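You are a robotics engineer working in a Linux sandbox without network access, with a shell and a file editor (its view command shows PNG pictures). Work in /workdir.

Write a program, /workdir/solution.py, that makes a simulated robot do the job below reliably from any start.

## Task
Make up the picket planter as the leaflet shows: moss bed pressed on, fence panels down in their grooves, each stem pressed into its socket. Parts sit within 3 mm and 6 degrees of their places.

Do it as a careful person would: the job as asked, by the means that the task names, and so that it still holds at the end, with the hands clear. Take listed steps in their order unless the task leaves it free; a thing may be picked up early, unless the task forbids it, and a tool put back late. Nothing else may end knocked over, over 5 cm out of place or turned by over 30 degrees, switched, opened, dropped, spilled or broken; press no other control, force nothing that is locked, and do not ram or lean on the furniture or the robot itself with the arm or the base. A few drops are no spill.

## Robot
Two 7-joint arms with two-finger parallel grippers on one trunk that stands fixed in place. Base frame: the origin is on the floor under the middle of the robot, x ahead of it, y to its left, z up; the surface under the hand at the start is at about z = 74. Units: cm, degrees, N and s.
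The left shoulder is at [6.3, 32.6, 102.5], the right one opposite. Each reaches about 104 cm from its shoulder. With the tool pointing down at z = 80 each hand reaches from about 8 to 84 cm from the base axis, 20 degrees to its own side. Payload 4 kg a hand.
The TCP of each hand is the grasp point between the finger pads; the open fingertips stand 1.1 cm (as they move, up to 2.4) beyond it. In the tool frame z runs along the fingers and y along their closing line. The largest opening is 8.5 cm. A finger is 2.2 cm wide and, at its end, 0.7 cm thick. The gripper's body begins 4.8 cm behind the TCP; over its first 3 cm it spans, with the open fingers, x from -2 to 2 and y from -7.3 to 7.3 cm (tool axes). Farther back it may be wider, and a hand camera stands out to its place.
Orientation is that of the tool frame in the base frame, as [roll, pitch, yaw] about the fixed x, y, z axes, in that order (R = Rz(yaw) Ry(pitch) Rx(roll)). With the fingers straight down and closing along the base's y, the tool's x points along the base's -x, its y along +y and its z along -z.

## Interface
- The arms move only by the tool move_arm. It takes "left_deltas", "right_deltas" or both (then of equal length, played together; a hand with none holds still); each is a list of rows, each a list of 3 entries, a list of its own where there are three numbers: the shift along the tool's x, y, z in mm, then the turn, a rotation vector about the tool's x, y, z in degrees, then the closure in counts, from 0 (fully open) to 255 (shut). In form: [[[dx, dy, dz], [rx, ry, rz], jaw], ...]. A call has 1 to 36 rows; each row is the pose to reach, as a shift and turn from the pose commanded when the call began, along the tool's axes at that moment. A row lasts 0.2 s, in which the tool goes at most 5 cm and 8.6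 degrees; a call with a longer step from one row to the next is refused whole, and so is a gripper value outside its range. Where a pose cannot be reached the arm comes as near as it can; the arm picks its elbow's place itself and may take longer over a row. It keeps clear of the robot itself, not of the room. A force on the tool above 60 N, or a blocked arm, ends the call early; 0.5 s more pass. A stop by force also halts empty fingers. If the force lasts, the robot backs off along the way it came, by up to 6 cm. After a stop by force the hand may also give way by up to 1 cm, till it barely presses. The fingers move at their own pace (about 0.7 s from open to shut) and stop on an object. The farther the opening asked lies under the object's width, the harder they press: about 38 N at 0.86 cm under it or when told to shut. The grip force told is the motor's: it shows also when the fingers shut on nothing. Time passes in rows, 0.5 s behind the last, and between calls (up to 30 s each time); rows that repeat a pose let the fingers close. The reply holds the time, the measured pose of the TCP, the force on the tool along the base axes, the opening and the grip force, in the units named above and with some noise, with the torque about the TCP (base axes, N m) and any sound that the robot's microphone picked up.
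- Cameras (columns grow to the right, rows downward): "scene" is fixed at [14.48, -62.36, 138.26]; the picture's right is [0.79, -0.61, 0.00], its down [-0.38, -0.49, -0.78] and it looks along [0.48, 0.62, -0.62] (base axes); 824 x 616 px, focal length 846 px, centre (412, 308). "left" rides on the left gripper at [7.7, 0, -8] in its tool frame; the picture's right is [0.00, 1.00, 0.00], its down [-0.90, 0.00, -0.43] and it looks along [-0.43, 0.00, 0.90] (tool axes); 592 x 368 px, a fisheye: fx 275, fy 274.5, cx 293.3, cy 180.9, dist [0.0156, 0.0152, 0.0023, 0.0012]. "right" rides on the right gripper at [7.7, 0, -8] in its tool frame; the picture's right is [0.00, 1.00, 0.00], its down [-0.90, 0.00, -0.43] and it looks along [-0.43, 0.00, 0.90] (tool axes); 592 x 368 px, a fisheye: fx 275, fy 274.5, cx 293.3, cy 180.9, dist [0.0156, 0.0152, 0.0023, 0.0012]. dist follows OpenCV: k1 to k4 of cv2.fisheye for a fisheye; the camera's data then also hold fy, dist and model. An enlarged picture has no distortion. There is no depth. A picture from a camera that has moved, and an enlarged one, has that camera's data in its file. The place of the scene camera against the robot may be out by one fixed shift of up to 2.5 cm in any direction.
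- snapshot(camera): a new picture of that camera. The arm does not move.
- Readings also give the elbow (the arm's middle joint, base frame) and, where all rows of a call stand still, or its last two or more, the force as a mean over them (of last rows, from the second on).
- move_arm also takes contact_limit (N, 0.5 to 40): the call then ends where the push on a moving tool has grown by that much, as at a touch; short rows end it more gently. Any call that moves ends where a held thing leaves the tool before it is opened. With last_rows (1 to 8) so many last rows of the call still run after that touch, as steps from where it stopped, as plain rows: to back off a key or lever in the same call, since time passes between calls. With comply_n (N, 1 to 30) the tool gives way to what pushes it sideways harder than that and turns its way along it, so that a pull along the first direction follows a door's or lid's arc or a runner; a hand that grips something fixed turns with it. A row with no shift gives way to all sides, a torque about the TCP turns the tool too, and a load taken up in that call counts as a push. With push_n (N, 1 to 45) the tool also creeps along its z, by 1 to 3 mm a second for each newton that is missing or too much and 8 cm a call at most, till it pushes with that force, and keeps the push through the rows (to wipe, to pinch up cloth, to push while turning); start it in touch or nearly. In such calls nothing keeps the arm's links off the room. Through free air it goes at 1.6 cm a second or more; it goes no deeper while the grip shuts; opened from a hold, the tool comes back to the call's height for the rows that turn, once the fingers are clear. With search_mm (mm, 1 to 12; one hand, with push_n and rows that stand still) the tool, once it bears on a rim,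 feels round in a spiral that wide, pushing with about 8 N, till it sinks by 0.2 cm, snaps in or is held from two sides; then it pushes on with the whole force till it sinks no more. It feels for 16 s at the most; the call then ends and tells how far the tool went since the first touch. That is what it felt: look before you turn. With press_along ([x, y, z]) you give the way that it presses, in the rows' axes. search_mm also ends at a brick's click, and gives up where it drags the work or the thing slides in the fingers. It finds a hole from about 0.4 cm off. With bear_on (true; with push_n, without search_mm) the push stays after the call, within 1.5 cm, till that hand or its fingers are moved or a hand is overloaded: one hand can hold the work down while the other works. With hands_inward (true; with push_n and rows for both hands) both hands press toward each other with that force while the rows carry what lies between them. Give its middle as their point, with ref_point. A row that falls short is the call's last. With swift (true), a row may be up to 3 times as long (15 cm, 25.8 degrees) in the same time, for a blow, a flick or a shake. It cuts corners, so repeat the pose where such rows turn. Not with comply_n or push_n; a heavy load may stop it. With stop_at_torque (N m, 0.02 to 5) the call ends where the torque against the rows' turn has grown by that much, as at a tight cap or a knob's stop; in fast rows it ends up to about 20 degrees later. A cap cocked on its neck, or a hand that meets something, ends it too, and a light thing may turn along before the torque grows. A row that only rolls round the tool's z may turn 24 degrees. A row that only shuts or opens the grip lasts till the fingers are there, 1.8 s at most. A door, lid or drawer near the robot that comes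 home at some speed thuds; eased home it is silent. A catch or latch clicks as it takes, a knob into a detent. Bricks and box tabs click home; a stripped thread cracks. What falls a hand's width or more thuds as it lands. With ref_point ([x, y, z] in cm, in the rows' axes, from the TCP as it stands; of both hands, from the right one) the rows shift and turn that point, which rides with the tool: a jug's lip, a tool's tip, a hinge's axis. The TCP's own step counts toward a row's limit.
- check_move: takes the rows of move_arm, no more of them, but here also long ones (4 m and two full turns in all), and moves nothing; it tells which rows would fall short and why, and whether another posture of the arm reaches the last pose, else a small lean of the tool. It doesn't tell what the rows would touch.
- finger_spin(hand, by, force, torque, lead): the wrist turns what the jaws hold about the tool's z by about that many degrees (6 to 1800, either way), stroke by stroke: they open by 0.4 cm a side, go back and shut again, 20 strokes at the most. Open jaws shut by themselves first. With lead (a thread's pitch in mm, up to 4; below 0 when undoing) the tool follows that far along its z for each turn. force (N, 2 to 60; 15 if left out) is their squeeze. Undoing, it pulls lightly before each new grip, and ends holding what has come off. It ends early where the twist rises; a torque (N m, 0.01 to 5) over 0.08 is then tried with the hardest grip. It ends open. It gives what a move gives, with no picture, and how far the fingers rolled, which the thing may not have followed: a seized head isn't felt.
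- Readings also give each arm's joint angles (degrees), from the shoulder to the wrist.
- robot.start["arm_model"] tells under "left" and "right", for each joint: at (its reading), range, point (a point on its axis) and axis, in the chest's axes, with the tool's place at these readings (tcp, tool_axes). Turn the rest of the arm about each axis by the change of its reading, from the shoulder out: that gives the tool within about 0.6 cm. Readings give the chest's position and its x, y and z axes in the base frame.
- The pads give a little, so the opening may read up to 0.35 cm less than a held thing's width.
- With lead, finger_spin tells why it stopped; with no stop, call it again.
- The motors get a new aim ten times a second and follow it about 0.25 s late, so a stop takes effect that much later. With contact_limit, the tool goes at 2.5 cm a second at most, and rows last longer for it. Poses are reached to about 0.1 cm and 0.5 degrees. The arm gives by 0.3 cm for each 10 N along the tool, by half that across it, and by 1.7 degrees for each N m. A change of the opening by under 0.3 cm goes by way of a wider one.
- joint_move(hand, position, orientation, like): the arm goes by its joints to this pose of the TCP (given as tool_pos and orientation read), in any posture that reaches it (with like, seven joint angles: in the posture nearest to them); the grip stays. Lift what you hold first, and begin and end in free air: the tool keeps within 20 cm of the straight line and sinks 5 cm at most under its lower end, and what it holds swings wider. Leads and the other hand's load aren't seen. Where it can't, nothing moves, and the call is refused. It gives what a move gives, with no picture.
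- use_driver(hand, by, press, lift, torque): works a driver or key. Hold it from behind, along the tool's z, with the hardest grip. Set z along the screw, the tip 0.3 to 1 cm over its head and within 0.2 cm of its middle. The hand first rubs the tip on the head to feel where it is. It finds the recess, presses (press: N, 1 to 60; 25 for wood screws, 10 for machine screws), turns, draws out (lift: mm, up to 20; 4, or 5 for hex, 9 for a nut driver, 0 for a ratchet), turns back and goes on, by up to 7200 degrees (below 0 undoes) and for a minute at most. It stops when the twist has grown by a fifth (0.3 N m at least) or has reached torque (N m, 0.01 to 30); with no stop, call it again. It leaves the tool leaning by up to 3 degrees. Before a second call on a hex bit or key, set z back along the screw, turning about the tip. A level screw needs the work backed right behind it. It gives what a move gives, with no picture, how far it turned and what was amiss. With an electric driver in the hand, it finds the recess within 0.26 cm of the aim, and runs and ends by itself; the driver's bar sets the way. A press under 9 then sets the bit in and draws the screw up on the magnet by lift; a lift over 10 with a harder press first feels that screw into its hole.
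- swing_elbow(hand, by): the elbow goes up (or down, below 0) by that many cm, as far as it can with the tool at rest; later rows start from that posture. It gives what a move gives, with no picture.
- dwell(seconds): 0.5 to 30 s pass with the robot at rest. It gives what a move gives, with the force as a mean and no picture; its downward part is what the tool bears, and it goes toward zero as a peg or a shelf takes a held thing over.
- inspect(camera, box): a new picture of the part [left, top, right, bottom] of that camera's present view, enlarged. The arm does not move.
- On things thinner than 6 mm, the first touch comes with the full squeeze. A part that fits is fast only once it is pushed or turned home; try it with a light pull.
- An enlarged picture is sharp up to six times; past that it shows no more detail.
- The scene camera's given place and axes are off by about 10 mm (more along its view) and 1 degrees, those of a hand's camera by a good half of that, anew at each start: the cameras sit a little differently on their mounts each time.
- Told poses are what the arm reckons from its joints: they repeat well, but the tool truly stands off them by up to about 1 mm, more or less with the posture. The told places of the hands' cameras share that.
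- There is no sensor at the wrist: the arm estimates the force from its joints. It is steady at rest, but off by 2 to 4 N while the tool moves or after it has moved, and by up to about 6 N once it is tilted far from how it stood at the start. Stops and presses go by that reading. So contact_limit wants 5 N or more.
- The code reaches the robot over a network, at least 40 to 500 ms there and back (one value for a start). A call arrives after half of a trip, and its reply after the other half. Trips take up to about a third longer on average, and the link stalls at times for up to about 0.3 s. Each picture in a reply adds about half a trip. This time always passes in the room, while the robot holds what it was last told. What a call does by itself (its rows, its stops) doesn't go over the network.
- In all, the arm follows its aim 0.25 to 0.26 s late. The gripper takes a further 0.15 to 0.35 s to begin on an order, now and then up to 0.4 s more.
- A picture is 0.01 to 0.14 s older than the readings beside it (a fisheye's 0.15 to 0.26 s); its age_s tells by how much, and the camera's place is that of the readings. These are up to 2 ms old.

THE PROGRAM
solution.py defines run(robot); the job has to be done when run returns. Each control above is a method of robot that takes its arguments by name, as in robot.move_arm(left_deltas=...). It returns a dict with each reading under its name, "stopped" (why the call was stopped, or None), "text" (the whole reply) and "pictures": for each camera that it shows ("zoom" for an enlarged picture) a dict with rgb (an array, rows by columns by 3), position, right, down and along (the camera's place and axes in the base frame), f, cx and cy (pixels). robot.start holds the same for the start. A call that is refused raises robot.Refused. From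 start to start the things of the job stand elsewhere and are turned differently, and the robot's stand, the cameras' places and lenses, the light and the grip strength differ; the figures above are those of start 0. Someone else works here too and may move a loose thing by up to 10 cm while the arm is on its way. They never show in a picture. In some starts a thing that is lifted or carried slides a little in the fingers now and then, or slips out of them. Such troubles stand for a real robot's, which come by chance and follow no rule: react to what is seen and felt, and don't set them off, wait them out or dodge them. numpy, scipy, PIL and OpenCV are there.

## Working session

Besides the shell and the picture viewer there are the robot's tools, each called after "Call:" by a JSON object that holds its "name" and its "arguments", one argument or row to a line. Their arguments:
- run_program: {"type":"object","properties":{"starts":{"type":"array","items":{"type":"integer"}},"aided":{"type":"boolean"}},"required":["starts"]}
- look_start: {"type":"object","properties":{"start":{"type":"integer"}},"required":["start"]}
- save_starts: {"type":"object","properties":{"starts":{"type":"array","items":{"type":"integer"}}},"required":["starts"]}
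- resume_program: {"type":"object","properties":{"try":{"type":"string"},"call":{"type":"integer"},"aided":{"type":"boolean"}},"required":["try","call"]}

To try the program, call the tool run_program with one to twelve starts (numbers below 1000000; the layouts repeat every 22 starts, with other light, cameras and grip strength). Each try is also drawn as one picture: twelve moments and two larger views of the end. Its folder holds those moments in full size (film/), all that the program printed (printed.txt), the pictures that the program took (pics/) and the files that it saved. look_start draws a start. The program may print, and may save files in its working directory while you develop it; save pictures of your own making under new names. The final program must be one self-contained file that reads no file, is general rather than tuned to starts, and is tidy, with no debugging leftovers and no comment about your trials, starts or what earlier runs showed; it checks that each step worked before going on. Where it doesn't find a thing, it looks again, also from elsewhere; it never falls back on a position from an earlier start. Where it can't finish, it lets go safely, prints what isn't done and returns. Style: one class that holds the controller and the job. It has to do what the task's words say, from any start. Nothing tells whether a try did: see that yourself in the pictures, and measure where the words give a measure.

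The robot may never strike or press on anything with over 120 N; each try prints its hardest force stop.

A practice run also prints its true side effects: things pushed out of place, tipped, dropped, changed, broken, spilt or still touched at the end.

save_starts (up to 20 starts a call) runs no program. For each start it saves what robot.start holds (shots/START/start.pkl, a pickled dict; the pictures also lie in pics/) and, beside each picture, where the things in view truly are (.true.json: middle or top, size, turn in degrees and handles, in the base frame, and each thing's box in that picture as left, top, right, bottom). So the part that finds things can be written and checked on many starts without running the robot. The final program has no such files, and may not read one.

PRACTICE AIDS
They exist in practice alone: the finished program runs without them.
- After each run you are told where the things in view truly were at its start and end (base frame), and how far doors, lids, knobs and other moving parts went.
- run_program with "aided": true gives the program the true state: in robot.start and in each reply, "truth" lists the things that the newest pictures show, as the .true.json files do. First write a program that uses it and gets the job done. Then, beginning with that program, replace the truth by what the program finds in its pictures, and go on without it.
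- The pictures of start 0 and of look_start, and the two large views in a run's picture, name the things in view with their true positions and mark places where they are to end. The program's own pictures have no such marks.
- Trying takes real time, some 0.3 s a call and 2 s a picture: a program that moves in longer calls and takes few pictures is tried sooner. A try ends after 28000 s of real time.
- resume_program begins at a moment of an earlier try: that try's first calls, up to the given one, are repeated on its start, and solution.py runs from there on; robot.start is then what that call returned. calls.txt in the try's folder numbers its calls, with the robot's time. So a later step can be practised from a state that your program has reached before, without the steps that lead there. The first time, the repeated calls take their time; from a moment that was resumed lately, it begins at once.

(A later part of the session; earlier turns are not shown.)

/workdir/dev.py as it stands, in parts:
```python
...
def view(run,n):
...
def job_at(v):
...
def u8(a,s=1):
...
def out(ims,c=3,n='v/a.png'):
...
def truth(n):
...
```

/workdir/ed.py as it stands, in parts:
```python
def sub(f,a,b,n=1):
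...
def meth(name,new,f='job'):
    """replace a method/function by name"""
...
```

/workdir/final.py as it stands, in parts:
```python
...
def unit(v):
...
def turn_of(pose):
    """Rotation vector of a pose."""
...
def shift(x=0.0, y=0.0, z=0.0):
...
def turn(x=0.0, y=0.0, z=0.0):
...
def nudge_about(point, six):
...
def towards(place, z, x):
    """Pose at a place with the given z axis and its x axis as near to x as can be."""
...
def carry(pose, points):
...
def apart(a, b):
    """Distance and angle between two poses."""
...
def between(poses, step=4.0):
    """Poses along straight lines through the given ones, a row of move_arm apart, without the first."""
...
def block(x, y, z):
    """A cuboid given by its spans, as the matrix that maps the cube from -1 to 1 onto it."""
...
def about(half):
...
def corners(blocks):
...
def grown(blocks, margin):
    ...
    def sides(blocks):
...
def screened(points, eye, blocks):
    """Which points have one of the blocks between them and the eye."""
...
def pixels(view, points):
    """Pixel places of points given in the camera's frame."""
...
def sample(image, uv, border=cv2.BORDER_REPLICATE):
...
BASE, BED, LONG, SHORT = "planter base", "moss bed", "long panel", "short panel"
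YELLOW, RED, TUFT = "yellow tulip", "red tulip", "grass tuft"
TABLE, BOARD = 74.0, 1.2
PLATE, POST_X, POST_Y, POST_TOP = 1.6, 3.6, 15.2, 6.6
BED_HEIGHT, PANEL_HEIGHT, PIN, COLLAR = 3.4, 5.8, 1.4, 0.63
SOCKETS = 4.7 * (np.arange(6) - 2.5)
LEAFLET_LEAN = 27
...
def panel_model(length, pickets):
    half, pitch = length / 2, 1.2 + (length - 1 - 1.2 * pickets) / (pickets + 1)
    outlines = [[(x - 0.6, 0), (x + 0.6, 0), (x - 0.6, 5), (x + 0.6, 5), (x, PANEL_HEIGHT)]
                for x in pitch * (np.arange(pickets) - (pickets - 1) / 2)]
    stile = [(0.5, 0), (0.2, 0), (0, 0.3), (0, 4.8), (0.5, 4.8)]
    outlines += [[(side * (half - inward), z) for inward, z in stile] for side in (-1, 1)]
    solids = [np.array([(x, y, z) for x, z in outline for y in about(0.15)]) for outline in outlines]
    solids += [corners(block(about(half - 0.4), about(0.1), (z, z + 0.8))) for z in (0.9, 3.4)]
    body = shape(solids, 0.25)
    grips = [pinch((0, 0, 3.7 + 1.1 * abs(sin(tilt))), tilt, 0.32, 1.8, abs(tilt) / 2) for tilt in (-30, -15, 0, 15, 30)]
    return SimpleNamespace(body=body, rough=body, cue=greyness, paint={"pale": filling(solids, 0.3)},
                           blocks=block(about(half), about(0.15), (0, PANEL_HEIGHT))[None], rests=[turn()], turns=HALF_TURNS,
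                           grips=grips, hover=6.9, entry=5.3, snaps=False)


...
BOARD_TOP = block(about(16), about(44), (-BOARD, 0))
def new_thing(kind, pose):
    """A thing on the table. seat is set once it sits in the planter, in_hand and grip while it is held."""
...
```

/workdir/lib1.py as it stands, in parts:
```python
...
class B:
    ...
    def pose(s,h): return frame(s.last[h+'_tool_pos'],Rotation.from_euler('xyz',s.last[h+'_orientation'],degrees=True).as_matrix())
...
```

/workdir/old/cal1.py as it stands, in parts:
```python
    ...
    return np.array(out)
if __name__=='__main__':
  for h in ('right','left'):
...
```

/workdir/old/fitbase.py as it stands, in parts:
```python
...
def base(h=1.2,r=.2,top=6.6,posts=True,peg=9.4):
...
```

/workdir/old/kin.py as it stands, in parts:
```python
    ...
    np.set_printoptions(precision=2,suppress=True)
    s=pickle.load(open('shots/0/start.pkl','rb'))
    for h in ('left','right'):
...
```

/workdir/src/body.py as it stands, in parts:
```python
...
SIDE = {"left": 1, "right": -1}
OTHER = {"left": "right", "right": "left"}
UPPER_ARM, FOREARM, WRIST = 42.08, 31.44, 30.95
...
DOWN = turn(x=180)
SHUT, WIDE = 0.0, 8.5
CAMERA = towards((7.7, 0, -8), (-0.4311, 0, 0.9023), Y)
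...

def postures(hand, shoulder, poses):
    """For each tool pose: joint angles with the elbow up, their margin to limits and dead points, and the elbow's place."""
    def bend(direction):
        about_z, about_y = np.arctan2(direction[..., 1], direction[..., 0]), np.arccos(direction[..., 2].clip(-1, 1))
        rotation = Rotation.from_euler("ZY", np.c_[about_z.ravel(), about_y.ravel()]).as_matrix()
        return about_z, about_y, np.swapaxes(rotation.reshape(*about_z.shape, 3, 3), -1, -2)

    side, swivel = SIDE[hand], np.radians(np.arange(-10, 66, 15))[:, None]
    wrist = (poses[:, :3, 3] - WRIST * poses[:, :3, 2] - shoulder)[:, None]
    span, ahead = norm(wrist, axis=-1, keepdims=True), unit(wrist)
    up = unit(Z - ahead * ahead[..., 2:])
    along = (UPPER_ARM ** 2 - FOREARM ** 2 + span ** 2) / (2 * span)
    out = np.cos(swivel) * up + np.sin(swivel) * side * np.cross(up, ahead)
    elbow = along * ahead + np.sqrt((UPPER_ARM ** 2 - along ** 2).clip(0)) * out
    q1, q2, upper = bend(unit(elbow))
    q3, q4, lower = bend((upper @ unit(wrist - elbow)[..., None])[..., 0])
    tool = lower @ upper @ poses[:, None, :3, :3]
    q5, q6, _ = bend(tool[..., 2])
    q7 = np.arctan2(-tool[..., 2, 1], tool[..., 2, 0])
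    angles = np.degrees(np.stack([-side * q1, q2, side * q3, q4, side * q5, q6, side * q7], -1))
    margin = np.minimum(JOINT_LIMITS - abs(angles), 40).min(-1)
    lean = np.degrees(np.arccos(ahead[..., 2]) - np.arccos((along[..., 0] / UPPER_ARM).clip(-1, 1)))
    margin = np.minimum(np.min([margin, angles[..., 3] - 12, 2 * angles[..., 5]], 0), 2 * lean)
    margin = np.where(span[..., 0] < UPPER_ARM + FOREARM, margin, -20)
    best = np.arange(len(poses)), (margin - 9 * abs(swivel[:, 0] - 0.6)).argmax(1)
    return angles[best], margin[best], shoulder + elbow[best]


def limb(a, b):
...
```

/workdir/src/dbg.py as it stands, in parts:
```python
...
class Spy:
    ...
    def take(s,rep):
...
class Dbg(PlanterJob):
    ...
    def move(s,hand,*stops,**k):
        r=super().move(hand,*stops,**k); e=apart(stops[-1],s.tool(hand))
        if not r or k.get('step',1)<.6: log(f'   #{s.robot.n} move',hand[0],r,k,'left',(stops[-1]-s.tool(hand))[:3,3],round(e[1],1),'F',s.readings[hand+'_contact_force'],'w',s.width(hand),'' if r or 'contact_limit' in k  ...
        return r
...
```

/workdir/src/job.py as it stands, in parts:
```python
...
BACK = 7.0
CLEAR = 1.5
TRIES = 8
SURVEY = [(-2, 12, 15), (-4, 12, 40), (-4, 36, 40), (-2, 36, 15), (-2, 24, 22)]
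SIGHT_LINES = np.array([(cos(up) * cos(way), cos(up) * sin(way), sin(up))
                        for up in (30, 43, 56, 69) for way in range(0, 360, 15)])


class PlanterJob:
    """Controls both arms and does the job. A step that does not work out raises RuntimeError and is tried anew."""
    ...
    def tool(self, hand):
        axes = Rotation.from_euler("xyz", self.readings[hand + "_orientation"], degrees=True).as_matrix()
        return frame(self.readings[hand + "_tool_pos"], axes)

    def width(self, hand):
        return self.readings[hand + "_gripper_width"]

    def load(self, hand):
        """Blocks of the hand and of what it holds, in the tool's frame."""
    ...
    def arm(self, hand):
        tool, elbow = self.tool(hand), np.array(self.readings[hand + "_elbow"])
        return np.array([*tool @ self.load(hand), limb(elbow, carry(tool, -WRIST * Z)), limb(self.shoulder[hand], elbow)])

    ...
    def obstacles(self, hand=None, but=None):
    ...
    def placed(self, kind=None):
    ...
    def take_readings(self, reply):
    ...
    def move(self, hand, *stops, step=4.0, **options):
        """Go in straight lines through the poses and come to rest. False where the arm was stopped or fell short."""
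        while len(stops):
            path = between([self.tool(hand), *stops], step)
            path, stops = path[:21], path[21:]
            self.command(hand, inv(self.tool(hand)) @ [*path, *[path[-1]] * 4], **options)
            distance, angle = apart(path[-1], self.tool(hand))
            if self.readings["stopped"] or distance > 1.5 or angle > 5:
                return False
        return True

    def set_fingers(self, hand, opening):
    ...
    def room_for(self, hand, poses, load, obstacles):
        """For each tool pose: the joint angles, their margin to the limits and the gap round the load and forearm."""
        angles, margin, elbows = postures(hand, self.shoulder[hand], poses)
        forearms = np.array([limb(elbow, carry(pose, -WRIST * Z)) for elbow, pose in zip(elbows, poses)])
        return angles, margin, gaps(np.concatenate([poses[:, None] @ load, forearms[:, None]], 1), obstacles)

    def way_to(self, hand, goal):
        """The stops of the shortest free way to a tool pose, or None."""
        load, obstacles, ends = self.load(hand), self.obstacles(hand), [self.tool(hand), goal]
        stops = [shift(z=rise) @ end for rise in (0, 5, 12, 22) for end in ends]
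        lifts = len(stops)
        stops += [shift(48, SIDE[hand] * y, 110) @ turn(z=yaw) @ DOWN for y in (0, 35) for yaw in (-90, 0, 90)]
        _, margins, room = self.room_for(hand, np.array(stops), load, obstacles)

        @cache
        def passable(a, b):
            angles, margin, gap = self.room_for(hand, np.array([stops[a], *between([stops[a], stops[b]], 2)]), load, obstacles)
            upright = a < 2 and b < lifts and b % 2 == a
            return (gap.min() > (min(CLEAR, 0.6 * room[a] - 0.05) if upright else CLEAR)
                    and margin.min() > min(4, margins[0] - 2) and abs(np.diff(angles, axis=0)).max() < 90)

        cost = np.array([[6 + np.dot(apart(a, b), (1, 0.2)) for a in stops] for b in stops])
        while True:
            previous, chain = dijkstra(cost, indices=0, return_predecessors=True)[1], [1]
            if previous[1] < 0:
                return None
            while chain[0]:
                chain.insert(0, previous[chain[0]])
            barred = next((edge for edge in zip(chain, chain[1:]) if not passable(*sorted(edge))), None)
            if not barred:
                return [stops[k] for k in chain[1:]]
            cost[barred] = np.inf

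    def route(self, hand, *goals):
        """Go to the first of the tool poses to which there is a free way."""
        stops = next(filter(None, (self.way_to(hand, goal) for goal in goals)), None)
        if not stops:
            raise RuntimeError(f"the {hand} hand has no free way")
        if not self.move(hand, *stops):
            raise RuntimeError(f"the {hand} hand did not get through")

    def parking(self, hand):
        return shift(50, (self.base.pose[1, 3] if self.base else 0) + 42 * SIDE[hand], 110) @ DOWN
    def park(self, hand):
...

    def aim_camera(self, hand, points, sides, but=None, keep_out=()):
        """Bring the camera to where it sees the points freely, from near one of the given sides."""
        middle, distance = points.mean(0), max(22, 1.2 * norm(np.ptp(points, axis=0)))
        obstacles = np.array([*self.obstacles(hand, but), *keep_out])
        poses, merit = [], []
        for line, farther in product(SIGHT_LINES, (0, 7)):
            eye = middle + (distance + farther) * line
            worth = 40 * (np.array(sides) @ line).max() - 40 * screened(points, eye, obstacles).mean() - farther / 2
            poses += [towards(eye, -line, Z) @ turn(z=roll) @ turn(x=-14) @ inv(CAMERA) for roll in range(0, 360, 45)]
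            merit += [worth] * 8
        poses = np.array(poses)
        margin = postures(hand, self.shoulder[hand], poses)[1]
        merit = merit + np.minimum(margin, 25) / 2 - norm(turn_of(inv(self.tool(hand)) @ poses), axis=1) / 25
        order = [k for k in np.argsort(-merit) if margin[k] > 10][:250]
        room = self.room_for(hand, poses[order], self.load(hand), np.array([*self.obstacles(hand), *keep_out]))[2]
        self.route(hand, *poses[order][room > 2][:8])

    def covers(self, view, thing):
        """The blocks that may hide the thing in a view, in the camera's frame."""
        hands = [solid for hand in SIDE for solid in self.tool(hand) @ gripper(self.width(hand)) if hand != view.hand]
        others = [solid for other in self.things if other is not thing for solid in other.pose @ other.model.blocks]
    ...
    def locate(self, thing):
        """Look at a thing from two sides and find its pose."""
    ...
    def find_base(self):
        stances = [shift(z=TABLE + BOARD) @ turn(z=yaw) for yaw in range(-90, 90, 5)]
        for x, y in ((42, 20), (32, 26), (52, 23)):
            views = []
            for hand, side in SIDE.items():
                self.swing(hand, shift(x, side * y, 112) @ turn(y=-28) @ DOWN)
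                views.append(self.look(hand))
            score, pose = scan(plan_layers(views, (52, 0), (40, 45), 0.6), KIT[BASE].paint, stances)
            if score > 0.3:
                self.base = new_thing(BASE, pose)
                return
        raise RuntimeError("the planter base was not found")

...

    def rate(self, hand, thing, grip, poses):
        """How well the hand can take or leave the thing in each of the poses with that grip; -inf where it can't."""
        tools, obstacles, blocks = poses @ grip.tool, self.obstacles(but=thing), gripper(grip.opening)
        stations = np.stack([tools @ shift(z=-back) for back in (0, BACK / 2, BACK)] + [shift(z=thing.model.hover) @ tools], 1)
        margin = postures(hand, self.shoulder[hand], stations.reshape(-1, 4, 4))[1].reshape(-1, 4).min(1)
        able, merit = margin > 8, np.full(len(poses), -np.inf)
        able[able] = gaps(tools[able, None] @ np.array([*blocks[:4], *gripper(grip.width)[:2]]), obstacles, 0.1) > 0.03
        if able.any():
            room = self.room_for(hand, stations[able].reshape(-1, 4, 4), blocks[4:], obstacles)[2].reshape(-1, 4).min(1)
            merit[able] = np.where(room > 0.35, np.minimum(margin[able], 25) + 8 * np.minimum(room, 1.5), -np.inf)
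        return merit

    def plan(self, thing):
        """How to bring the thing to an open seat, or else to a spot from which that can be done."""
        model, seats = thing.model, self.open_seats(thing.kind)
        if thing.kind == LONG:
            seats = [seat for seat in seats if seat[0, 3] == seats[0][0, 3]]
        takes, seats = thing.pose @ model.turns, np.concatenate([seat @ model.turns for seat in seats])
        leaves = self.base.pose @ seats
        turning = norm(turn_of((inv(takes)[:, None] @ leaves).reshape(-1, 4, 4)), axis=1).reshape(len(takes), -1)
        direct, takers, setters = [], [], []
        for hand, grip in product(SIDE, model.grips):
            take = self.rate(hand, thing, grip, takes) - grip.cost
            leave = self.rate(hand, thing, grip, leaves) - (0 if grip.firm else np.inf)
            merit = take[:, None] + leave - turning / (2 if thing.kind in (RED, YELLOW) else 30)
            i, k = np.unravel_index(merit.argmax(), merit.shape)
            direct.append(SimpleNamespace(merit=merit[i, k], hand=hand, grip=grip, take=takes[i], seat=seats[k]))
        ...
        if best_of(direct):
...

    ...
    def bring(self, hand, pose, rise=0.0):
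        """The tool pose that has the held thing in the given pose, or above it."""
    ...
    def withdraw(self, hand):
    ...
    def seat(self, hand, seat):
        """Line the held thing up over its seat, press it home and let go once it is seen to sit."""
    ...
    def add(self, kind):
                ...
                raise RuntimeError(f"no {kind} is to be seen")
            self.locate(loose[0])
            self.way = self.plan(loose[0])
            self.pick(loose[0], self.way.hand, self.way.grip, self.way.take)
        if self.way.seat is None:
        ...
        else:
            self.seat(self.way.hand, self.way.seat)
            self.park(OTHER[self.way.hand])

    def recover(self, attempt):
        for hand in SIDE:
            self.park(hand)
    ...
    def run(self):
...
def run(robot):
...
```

View /workdir/v/a.png

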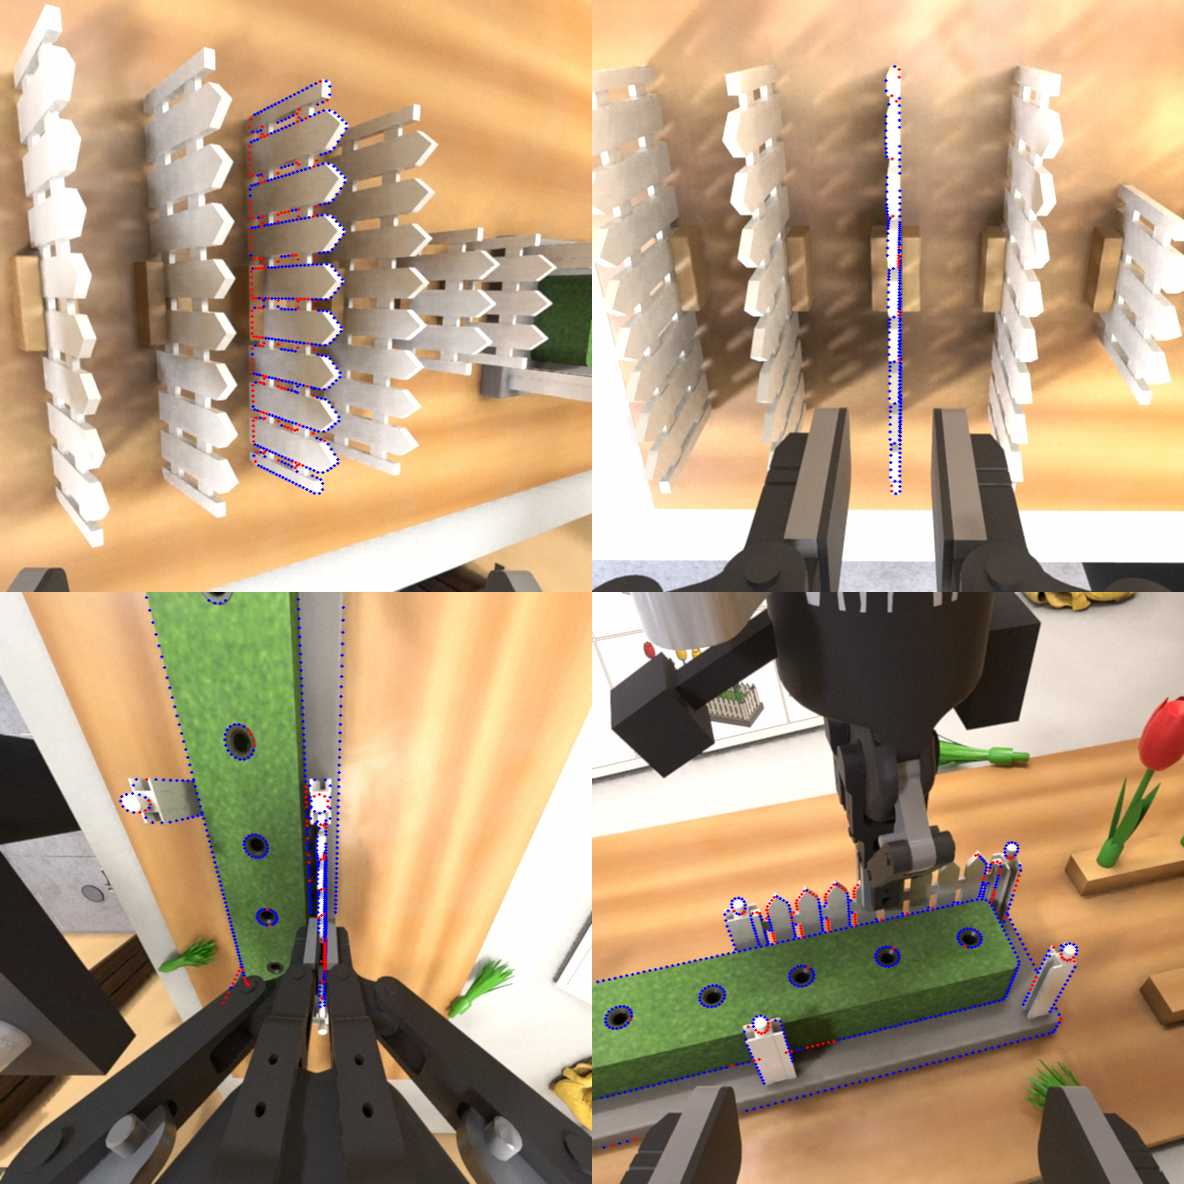

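```bash
cd /workdir && cat > t.py <<'E'
from dev import *
r='013_start0'
j=job_at(view(r,33)); t=j.held['left']; ih=t.in_hand
v=view(r,32); j=job_at(v); t=j.held['left']; 
def rect(v,pose,y=0,s=75):
    xs,zs=np.meshgrid(np.arange(-7.8,7.8,1/s),np.arange(6.4,-.6,-1/s))
    im=u8(sample(v.rgb,pixels(v,carry(inv(v.camera)@pose,np.dstack([xs,0*xs+y,zs])))))
    for z in (0,.9,1.7,3.4,4.2,4.8,5,5.8): im[int((6.4-z)*s),::6]=(255,0,0)
    for x in (-7.15,7.15,0): im[::6,int((x+7.8)*s)]=(255,0,0)
    return im
e=(inv(t.pose)@v.camera)[:3,3];print(e)
a=rect(v,t.pose,.15*np.sign(e[1]))
v=view(r,27); P=shift(53,32.1,75.2); e=(inv(P)@v.camera)[:3,3];print(e)
b=rect(v,P,.15*np.sign(e[1]))
out([a,b],1)
E
python t.py
```

```text
[ 5.84 19.77 20.8 ]
[  0.53 -12.15  20.83]
```

View /workdir/v/a.png

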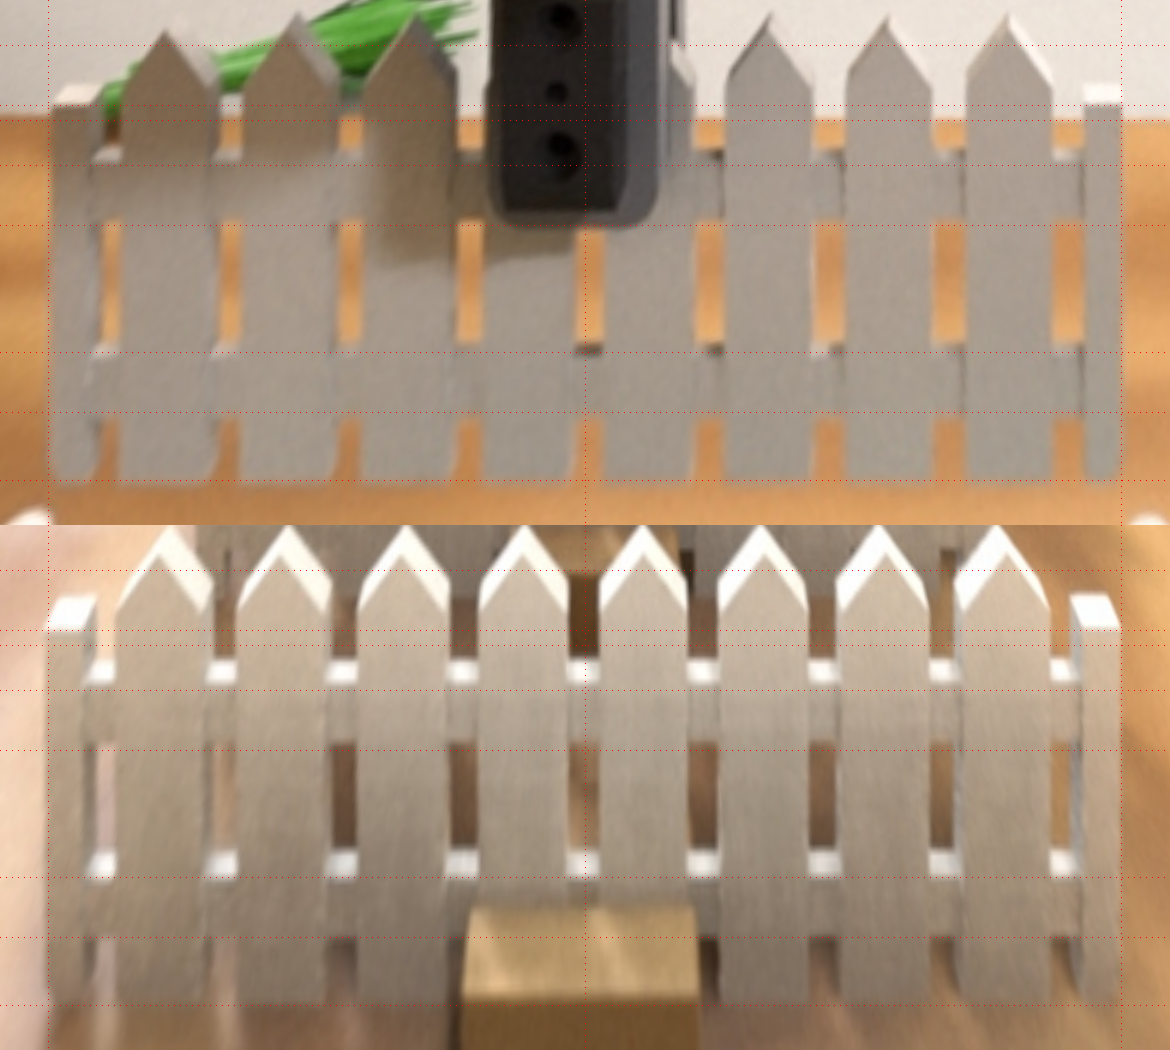

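```bash
cd /workdir && python - <<'E'
from ed import *
sub('parts','3.4, 5.8, 1.4','3.4, 6.0, 1.4')
sub('parts','(x - 0.6, 5), (x + 0.6, 5)','(x - 0.6, 5.2), (x + 0.6, 5.2)')
sub('parts','[(0.5, 0), (0.2, 0), (0, 0.3), (0, 4.8), (0.5, 4.8)]','[(0.5, 0), (0.1, 0), (0, 0.15), (0, 5), (0.5, 5)]')
sub('parts','for z in (0.9, 3.4)','for z in (0.8, 3.4)')
sub('job','*[path[-1]] * 4]','*[path[-1]] * 3]')
meth('route','''
    def route(self, hand, *goals):
        """Go to the first of the tool poses to which there is a free way; the other arm makes room if need be."""
        stops = next(filter(None, (self.way_to(hand, goal) for goal in goals)), None)
        if not stops:
            raise RuntimeError(f"the {hand} hand has no free way")
        if not self.move(hand, *stops):
            raise RuntimeError(f"the {hand} hand did not get through")
''')
E
cat > fake.py <<'E'
from dev import *
class Fake(PlanterJob):
    def __init__(s,n,verbose=False,seed=0):
        s.verbose=verbose; T=truth(n); s.t=0; s.calls=0; s.notes=[]; s.rng=np.random.default_rng(n+100*seed)
        start=pickle.load(open('shots/0/start.pkl','rb'))
        class R: pass
        r=R(); r.start=start; r.Refused=KeyError; super().__init__(r); s.readings=dict(start); s.readings['stopped']=None; s.T=T; s.n=n; s.seed=seed
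    def put(s,hand,pose):
        q,m,e=postures(hand,s.shoulder[hand],pose[None]); R=s.readings
        R[hand+'_tool_pos']=pose[:3,3].copy(); R[hand+'_orientation']=Rotation.from_matrix(pose[:3,:3]).as_euler('xyz',degrees=True); R[hand+'_elbow']=e[0]; R[hand+'_joint angles']=q[0]
        w=s.opening[hand]
        if w==SHUT: w=s.held[hand].grip.width if s.held[hand] else s.want
        R[hand+'_gripper_width']=w; R['text']='heard: snap'; s.take_readings(R); return m[0]
    want=0
    def command(s,hand,steps,**o):
        d=norm(np.diff(np.r_[[[0,0,0]],np.array(steps)[:,:3,3]],axis=0),axis=1)
        s.t+=(np.maximum(d/2.5,.2).sum() if o else .2*len(steps))+.65; s.calls+=1
        assert len(steps)<=36 and d.max()<5
        s.put(hand,s.tool(hand)@steps[-1])
    def swing(s,hand,goal): s.put(hand,goal); s.t+=5
    def look(s,hand,points=None): s.t+=.1; return SimpleNamespace(hand=hand)
    def fit_thing(s,thing,views,guesses,spread,*a,**k): return thing.pose,np.ones(len(views))
    def measure(s,hand,seat,leeway): s.t+=1; return s.base.pose@seat
    def press(s,hand,goal,force): s.move(hand,s.bring(hand,goal)); s.t+=5
    def pick(s,thing,hand,grip,*a):
        s.want=grip.width; super().pick(thing,hand,grip,*a)
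    def find_parts(s,views): pass
    def survey(s,*a): s.t+=70
    def inspect_planter(s,*a): return []
    def prepare(s):
        seen=[]; L=None
        b=[t for t in s.T if t['name']=='planter base'][0]['centre']; B=shift(b[0],b[1],75.2)
        s.base=new_thing(BASE,B); s.things=[s.base]
        for t in s.T:
            c=np.array(t['centre']); nm=t['name']
            if any(nm==a and norm(c-p)<1 for a,p in seen): continue
            seen.append((nm,c))
            if 'leaflet' in nm: L=shift(c[0],c[1],74)@turn(z=t['yaw']+90)@shift(-9.65)
            elif nm==BED: s.things.append(new_thing(BED,shift(c[0],c[1],75.2)@turn(z=(t['yaw']+180)%180-90)))
            elif 'panel' in nm: s.things.append(new_thing(LONG if 'long' in nm else SHORT,shift(c[0],c[1],75.2)))
            elif 'tulip' in nm: s.things.append(new_thing(nm,shift(c[0],c[1],75.4)))
            elif nm==TUFT: s.things.append(new_thing(nm,shift(*c)@turn(z=t['yaw']-90)@turn(y=t['tilt'])@turn(z=180)@shift(z=-4.95)))
        if L is None: L=B@shift(s.rng.uniform(27,30),s.rng.uniform(-5,12),-1.2)@turn(z=s.rng.uniform(-8,8))
        s.board=B@shift(4); s.set_room(L) if hasattr(s,'set_room') else None
        s.ground=[block((0,150),about(150),(0,TABLE)),s.board@BOARD_TOP]
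        s.fixtures=[L@turn(y=LEAFLET_LEAN)@block((-.5,5),about(25),(0,31))]+[shift(*s.board[:2,3])@block(about(80),(70*side,90*side),(0,200)) for side in(-1,1)]
        s.fixtures+=[B@shift(x,-31)@block(about(1.3),about(8.6),(0,1.6)) for x in(6,-4.5)]+[t.pose@block(about(1.8),about(2),(0,1.7)) for t in s.things if t.kind in(LONG,SHORT)]
        for h in SIDE: s.put(h,s.parking(h))
        s.t=130
    def plan(s,thing):
        w=super().plan(thing); s.notes.append(f"{thing.kind[0]}{w.hand[0].upper()}{w.merit:.0f}{'' if w.seat is not None else '*'}")
        if s.verbose: g=w.take@w.grip.tool; print(round(s.t),thing.kind,thing.pose[:3,3],w.hand,round(w.merit),g[:3,2],None if w.seat is None else (w.seat[:3,3],(w.seat@w.grip.tool)[:3,2]))
        return w
    def add(s,*a):
        try: super().add(*a)
        except RuntimeError as e:
            s.notes.append(f'[{e}]')
            if s.verbose: import traceback; traceback.print_exc()
            raise
def one(n):
    import io,contextlib
    t=time.time(); j=Fake(n)
    try:
        with contextlib.redirect_stdout(io.StringIO()): j.run()
    except RuntimeError as e: j.notes.append(f'<<{e}>>')
    return f"{n} {len(j.placed())} t={j.t:.0f} cpu={time.time()-t:.0f} "+' '.join(j.notes)
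if __name__=='__main__':
    if len(sys.argv)>1: j=Fake(int(sys.argv[1]),True); j.run(); print(j.t,j.notes)
    else:
        from multiprocessing import Pool
        for l in Pool(2).imap(one,range(22)): print(l,flush=True)
E
OMP_NUM_THREADS=1 python fake.py
```

```text
0 3 t=342 cpu=15 mR73 lL71 lL71 lL71 [the right hand has no free way] [the right hand has no free way] [the right hand has no free way]
1 2 t=349 cpu=9 mR73 lL71 [the right hand has no free way] lL70 [the right hand has no free way] [the right hand has no free way]
2 3 t=333 cpu=13 mR73 lL71 lL67 lL71 [the right hand has no free way] [the right hand has no free way] [the right hand has no free way]
3 4 t=390 cpu=14 mR71 lL71 lL54 lL71 lL61 [the right hand has no free way] [the right hand has no free way] [the right hand has no free way]
4 2 t=349 cpu=8 mR68 lL71 [the right hand has no free way] lL70 [the right hand has no free way] [the right hand has no free way]
5 0 t=174 cpu=8 mL72 [the right hand has no free way] [the right hand has no free way] [the right hand has no free way]
6 0 t=171 cpu=9 mL72 [the right hand has no free way] [the right hand has no free way] [the right hand has no free way]
7 0 t=176 cpu=8 mL72 [the right hand has no free way] [the right hand has no free way] [the right hand has no free way]
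8 0 t=174 cpu=9 mL73 [the right hand has no free way] [the right hand has no free way] [the right hand has no free way]
9 4 t=407 cpu=14 mL64 lL71 lL54 lL71 lL61 [the right hand has no free way] [the right hand has no free way] [the right hand has no free way]
10 1 t=236 cpu=11 mL73 lL71 [the right hand has no free way] [the right hand has no free way] [the right hand has no free way]
11 1 t=233 cpu=11 mL73 lL71 [the right hand has no free way] [the right hand has no free way] [the right hand has no free way]
12 4 t=391 cpu=14 mR73 lL71 lL54 lL71 lL61 [the right hand has no free way] [the right hand has no free way] [the right hand has no free way]
13 0 t=179 cpu=9 mL73 [the right hand has no free way] [the right hand has no free way] [the right hand has no free way]
14 9 t=759 cpu=11 mR65 lL71 lL50 lL71 lL61 sL74 sR59 yR74 yR74 [no grip brings the grass tuft to its seat] [no grip brings the grass tuft to its seat] [no grip brings the grass tuft to its seat]
15 0 t=171 cpu=10 mL73 [the right hand has no free way] [the right hand has no free way] [the right hand has no free way]
16 0 t=179 cpu=9 mL73 [the right hand has no free way] [the right hand has no free way] [the right hand has no free way]
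17 0 t=292 cpu=2 [no grip brings the moss bed to its seat] [no grip brings the moss bed to its seat] [no grip brings the moss bed to its seat]
18 4 t=391 cpu=15 mR73 lL71 lL54 lL71 lL61 [the right hand has no free way] [the right hand has no free way] [the right hand has no free way]
19 3 t=342 cpu=15 mL73 lL71 lL71 lL71 [the right hand has no free way] [the right hand has no free way] [the right hand has no free way]
20 1 t=236 cpu=11 mR73 lL71 [the right hand has no free way] [the right hand has no free way] [the right hand has no free way]
21 3 t=339 cpu=14 mL73 lL71 lL71 lL71 [the right hand has no free way] [the right hand has no free way] [the right hand has no free way]
```

```bash
cd /workdir && cat > t.py <<'E'
from fake import *
class F(Fake):
    def route(s,hand,*goals):
        try: super().route(hand,*goals)
        except RuntimeError:
            print('other',s.tool(OTHER[hand])[:3,3],s.tool(OTHER[hand])[:3,2],s.readings[OTHER[hand]+'_elbow'],len(goals))
            for g in goals[:3]:
                load,ob=s.load(hand),s.obstacles(hand)
                print(' goal',g[:3,3],g[:3,2],'x',g[:3,0],'wrist',carry(g,-WRIST*Z),*s.room_for(hand,g[None],load,ob))
            g=goals[0]
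            for a in (s.tool(hand),shift(48,0,110)@DOWN,shift(48,SIDE[hand]*35,110)@DOWN):
                for r in (0,12):
                    q,m,gap=s.room_for(hand,between([a,shift(z=r)@g],2),load,ob); print('   ',a[:3,3],r,m.min().round(),gap.min().round(1),abs(np.diff(q,axis=0)).max().round())
            raise SystemExit
for n in (5,0,10):
    try: F(n).run()
    except SystemExit: pass
E
python t.py
```

```text
other [52.   -6.4  86.69] [ 0. -0. -1.] [ 37.87  20.16 126.77] 8
 goal [34.06 -4.06 97.03] [ 0.72 -0.2  -0.67] x [-0.15 -0.98  0.14] wrist [ 11.88   2.13 117.71] [[ 47.8   26.84 -44.14 118.42  65.48  79.47 137.13]] [26.58] [2.5]
 goal [33.99 -5.17 97.31] [ 0.69 -0.18 -0.7 ] x [ 0.68 -0.18  0.71] wrist [ 12.66   0.54 118.99] [[  30.8    33.65  -68.76  119.88   68.94   90.48 -146.43]] [25.12] [2.5]
 goal [30.76 -4.31 92.68] [ 0.82 -0.22 -0.52] x [ 0.5  -0.14  0.85] wrist [  5.26   2.52 108.83] [[ 104.2    34.31   17.65  123.41   57.74   58.96 -150.17]] [21.59] [2.5]
    [ 50. -52. 110.] 0 -20.0 2.4 350.0
    [ 50. -52. 110.] 12 -28.0 2.5 352.0
    [ 48.   0. 110.] 0 10.0 -9.4 311.0
    [ 48.   0. 110.] 12 9.0 -9.1 327.0
    [ 48. -35. 110.] 0 -12.0 0.6 342.0
    [ 48. -35. 110.] 12 -19.0 2.0 349.0
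other [48.4  -7.6  89.84] [ 0. -0. -1.] [ 28.53  13.83 132.39] 8
 goal [36.82 -4.5  92.24] [ 0.69 -0.18 -0.7 ] x [ 0.68 -0.18  0.71] wrist [ 15.49   1.22 113.92] [[  33.63   39.19  -59.76  121.15   76.16   85.47 -150.29]] [23.85] [2.2]
 goal [35.82 -5.19 90.63] [ 0.77 -0.28 -0.56] x [0.63 0.44 0.64] wrist [ 11.84   3.6  108.11] [[  58.08   39.3   -32.27  120.8    72.74   81.18 -121.91]] [24.2] [2.5]
 goal [35.57 -4.16 89.36] [ 0.82 -0.22 -0.52] x [ 0.5  -0.14  0.85] wrist [ 10.07   2.67 105.51] [[  95.01   39.47   15.79  123.54   67.12   53.67 -155.87]] [19.13] [2.5]
    [ 50. -42. 110.] 0 2.0 -1.8 27.0
    [ 50. -42. 110.] 12 -6.0 -1.6 27.0
    [ 48.   0. 110.] 0 24.0 -13.3 31.0
    [ 48.   0. 110.] 12 23.0 -12.9 59.0
    [ 48. -35. 110.] 0 4.0 -1.7 9.0
    [ 48. -35. 110.] 12 -3.0 -1.9 25.0
other [50.6  -2.6  89.84] [ 0. -0. -1.] [ 29.31  16.74 133.5 ] 8
 goal [37.77  0.84 89.36] [ 0.82 -0.22 -0.52] x [ 0.5  -0.14  0.85] wrist [ 12.27   7.67 105.51] [[  91.66   42.35   14.89  113.57   64.58   55.66 -148.08]] [26.92] [2.5]
 goal [37.57  1.6  87.77] [ 0.92 -0.14 -0.37] x [ 0.17 -0.69  0.7 ] wrist [ 9.12  5.98 99.14] [[ 67.67  52.69 -25.37 117.46  87.41  88.89 150.67]] [24.33] [2.5]
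 goal [39.02  0.5  92.24] [ 0.69 -0.18 -0.7 ] x [ 0.68 -0.18  0.71] wrist [ 17.69   6.22 113.92] [[  49.11   34.95  -35.1   111.16   71.15   72.57 -140.19]] [33.84] [2.5]
    [ 50. -37. 110.] 0 6.0 -0.9 47.0
    [ 50. -37. 110.] 12 -0.0 -0.2 34.0
    [ 48.   0. 110.] 0 27.0 -12.2 30.0
    [ 48.   0. 110.] 12 32.0 -11.2 34.0
    [ 48. -35. 110.] 0 4.0 -0.4 48.0
    [ 48. -35. 110.] 12 -1.0 0.3 34.0
```

```bash
cd /workdir && python - <<'E'
from ed import *
sub('job','''                        for up in (30, 43, 56, 69) for way in range(0, 360, 15)])
''','''                        for up in (30, 43, 56, 69) for way in range(0, 360, 15)])
FRAMINGS = np.array([turn(z=roll) @ turn(y=aside) @ turn(x=-14) @ inv(CAMERA)
                     for roll in range(0, 360, 45) for aside in (-28, 0, 28)])
''')
meth('aim_camera','''
    def aim_camera(self, hand, points, sides, but=None, keep_out=()):
        """Bring the camera to where it sees the points freely, from near one of the given sides."""
        middle, distance = points.mean(0), max(22, 1.2 * norm(np.ptp(points, axis=0)))
        obstacles = np.array([*self.obstacles(hand, but), *keep_out])
        poses, merit = [], []
        for line, farther in product(SIGHT_LINES, (0, 7)):
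            eye = middle + (distance + farther) * line
            worth = 40 * (np.array(sides) @ line).max() - 40 * screened(points, eye, obstacles).mean() - farther / 2
            poses += list(towards(eye, -line, Z) @ FRAMINGS)
            merit += [worth] * len(FRAMINGS)
        poses = np.array(poses)
        margin, wrists = postures(hand, self.shoulder[hand], poses)[1], wrist_of(poses)
        merit = (merit + np.minimum(margin, 25) / 2 - norm(wrists - wrist_of(self.parking(hand)), axis=1) / 4
                 - norm(turn_of(inv(self.tool(hand)) @ poses), axis=1) / 20)
        order = np.array([k for k in np.argsort(-merit) if margin[k] > 10][:400], int)
        order = order[self.room_for(hand, poses[order], self.load(hand), np.array([*self.obstacles(hand), *keep_out]))[2] > 2]
        unlike = np.sort(np.unique(np.round(wrists[order] / 12), axis=0, return_index=True)[1])
        self.route(hand, *poses[order[unlike[:10]]])
''')
sub('body','''def postures(hand''','''def wrist_of(poses):
    return poses[..., :3, 3] - WRIST * poses[..., :3, 2]


def postures(hand''')
sub('body','(poses[:, :3, 3] - WRIST * poses[:, :3, 2] - shoulder)','(wrist_of(poses) - shoulder)')
sub('body','angles[..., 3] - 12','1.5 * (angles[..., 3] - 12)')
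sub('job','limb(elbow, carry(tool, -WRIST * Z))','limb(elbow, wrist_of(tool))')
sub('job','[limb(elbow, carry(pose, -WRIST * Z)) for elbow, pose in zip(elbows, poses)]','list(map(limb, elbows, wrist_of(poses)))')
sub('job','''        stops += [shift(48,''','''        stops += [shift(*12 * unit((self.shoulder[hand] - end[:3, 3])[:2]), rise) @ end for rise in (4, 14) for end in ends]
        stops += [shift(48,''')
# plan with relative takes
sub('job','''    def rate(self, hand, thing, grip, poses):''','''    def rate(self, hand, thing, grip, poses, rise=LIFT):''')
sub('job','[shift(z=thing.model.hover) @ tools]','[shift(z=rise) @ tools]')
sub('job','CLEAR = 1.5\n','LIFT = 3.5\nCLEAR = 1.5\n')
sub('job','''        takes, seats = thing.pose @ model.turns, np.concatenate([seat @ model.turns for seat in seats])
        leaves = self.base.pose @ seats
        turning = norm(turn_of((inv(takes)[:, None] @ leaves).reshape(-1, 4, 4)), axis=1).reshape(len(takes), -1)
''','''        leans = (0, -9, 9) if thing.kind == BED else (0,)
        takes = np.concatenate([model.turns @ nudge_about(2 * Z, (0, 0, 0, 0, lean, 0)) for lean in leans])
        seats = np.concatenate([seat @ model.turns for seat in seats])
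        leaves = self.base.pose @ seats
        turning = norm(turn_of((inv(thing.pose @ takes)[:, None] @ leaves).reshape(-1, 4, 4)), axis=1).reshape(len(takes), -1)
''')
sub('job','take = self.rate(hand, thing, grip, takes) - grip.cost','take = self.rate(hand, thing, grip, thing.pose @ takes) - grip.cost - 100 * abs(takes[:, 2, 0])')
sub('job','self.rate(hand, thing, grip, leaves) -','self.rate(hand, thing, grip, leaves, model.hover) -')
meth('pick','''
    def pick(self, thing, hand, grip, take):
        """Grip the thing, turned by take, after a last look at it, and lift it."""
        if self.width(hand) > grip.opening:
            self.set_fingers(hand, grip.opening)
        self.opening[hand] = grip.opening
        self.route(hand, *(thing.pose @ take @ grip.tool @ shift(z=-back) for back in (BACK, 0.7 * BACK)))
        view = self.look(hand, corners(grown(thing.pose @ thing.model.blocks, 1)))
        pose, shares = self.fit_thing(thing, [view], [thing.pose], [0.5, 0.5, 0.001, 0.002, 0.002, 2])
        if shares[0] < 0.35 or apart(pose, thing.pose)[0] > 1:
            raise RuntimeError(f"the {thing.kind} is not where it was seen")
        thing.pose, tool = pose, pose @ take @ grip.tool
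        if self.move(hand, tool @ shift(z=-5), tool @ shift(z=-0.8), step=0.5, contact_limit=10):
            self.move(hand, tool, step=0.2, contact_limit=8)
        if apart(self.tool(hand), tool)[0] > 0.5:
            self.withdraw(hand)
            raise RuntimeError(f"the fingers met something beside the {thing.kind}")
        self.set_fingers(hand, SHUT)
        if not 0.6 < self.width(hand) / grip.width < 1.4:
            self.set_fingers(hand, grip.opening)
            self.withdraw(hand)
            raise RuntimeError(f"the fingers did not get the {thing.kind}")
        self.held[hand], thing.grip, thing.in_hand = thing, grip, inv(self.tool(hand)) @ pose @ take
        thing.in_hand[1, 3] = 0
        if not self.move(hand, shift(z=LIFT) @ self.tool(hand), step=1):
            raise RuntimeError(f"the {thing.kind} did not come up")
''')
sub('job','''            self.locate(loose[0])
            self.way = self.plan(loose[0])
''','''            if loose[0].pose[2, 2] < 0.999:
                self.locate(loose[0])
            self.way = self.plan(loose[0])
            self.park(OTHER[self.way.hand])
''')
sub('job','''            self.park(OTHER[self.way.hand])

    def recover''','''
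    def recover''')
sub('dbg','g=w.take@w.grip.tool','g=thing.pose@w.take@w.grip.tool')
E
sed -i 's/g=w.take@w.grip.tool/g=thing.pose@w.take@w.grip.tool/' fake.py; OMP_NUM_THREADS=1 python fake.py
```

```text
0 10 t=815 cpu=17 mR73 lL71 lL71 lL71 lL71 sL74 sL67 yR74 yR74 gR113* gL56 gL119* gR56 [the right hand has no free way] gR56 [the right hand has no free way] gR56 [the right hand has no free way]
1 13 t=705 cpu=12 mR73 lL71 lL71 lL71 lL71 sL74 sR67 yR74 yR74 gL57 gR40 rR74 rR74
2 9 t=682 cpu=8 mR73 lL71 lL71 lL71 lL71 sL74 sL59 yR74 yR74 [no grip brings the grass tuft to its seat] [no grip brings the grass tuft to its seat] [no grip brings the grass tuft to its seat]
3 4 t=319 cpu=4 mR71 lL71 lL61 lL71 lL66 [the left hand has no free way] [the left hand has no free way] [the left hand has no free way]
4 10 t=768 cpu=11 mR73 lL71 lL71 lL71 lL71 sL74 sR67 yR74 yR74 gR131* gL58 [no grip brings the grass tuft to its seat] [no grip brings the grass tuft to its seat] [no grip brings the grass tuft to its seat]
5 10 t=671 cpu=12 mL72 lL71 lL61 lL71 lL71 sL74 sR67 yR74 yR74 gR127* gL59 gR131* gR56 [the right hand has no free way] <<the right hand has no free way>>
6 9 t=671 cpu=8 mL72 lL71 lL71 lL71 lL71 sL74 sL67 yR74 yR72 [no grip brings the grass tuft to its seat] [no grip brings the grass tuft to its seat] [no grip brings the grass tuft to its seat]
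7 10 t=629 cpu=10 mL72 lL71 lL71 lL71 lL71 sL74 sR67 yR74 yR74 gR121* gR59 [the left hand has no free way] <<the left hand has no free way>>
8 10 t=771 cpu=11 mL73 lL71 lL71 lL71 lL71 sL74 sL67 yR74 yR72 gR109* gL59 [no grip brings the grass tuft to its seat] [no grip brings the grass tuft to its seat] [no grip brings the grass tuft to its seat]
9 4 t=320 cpu=4 mL64 lL71 lL61 lL71 lL66 [the left hand has no free way] [the left hand has no free way] [the left hand has no free way]
10 9 t=721 cpu=12 mL73 lL71 lL71 lL71 lL71 sL74 sL67 yR74 yR74 gR131* gR56 [the right hand has no free way] gR56 [the right hand has no free way] gR56 [the right hand has no free way]
11 9 t=722 cpu=13 mL73 lL71 lL71 lL71 lL71 sL74 sL67 yR74 yR74 gR131* gR56 [the right hand has no free way] gR56 [the right hand has no free way] gR56 [the right hand has no free way]
12 4 t=320 cpu=3 mR73 lL71 lL61 lL71 lL66 [the left hand has no free way] [the left hand has no free way] [the left hand has no free way]
13 9 t=678 cpu=8 mL73 lL71 lL71 lL71 lL71 sL74 sL67 yR74 yR72 [no grip brings the grass tuft to its seat] [no grip brings the grass tuft to its seat] [no grip brings the grass tuft to its seat]
14 2 t=234 cpu=3 mL65 lL71 lL50 [the left hand has no free way] [the left hand has no free way] [the left hand has no free way]
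15 9 t=532 cpu=8 mL73 lL71 lL71 lL71 lL71 sL74 sR67 yR74 yR74 gR127* [the right hand has no free way] [the right hand has no free way] [the right hand has no free way]
16 10 t=571 cpu=8 mL73 lL71 lL71 lL71 lL71 sL74 sR67 yR74 yR74 gR55 [the left hand has no free way] <<the left hand has no free way>>
17 13 t=811 cpu=12 mL57 lL71 lL61 lL71 lL71 sL74 sL59 yR74 yR68 gR113* gL56 gR129* gR56 rR74 rR69
18 4 t=320 cpu=3 mR73 lL71 lL61 lL71 lL66 [the left hand has no free way] [the left hand has no free way] [the left hand has no free way]
19 9 t=525 cpu=6 mL73 lL71 lL71 lL71 lL71 sL74 sL67 yR74 yR74 gR32 [the right hand has no free way] <<the right hand has no free way>>
20 13 t=757 cpu=11 mR73 lL71 lL71 lL71 lL71 sL74 sR67 yR74 yR74 gR59 gR120* gL56 rR74 rR74
21 13 t=738 cpu=10 mL73 lL71 lL71 lL71 lL71 sL74 sL67 yR74 yR74 gR113* gL56 gR34 rR74 rR74
```

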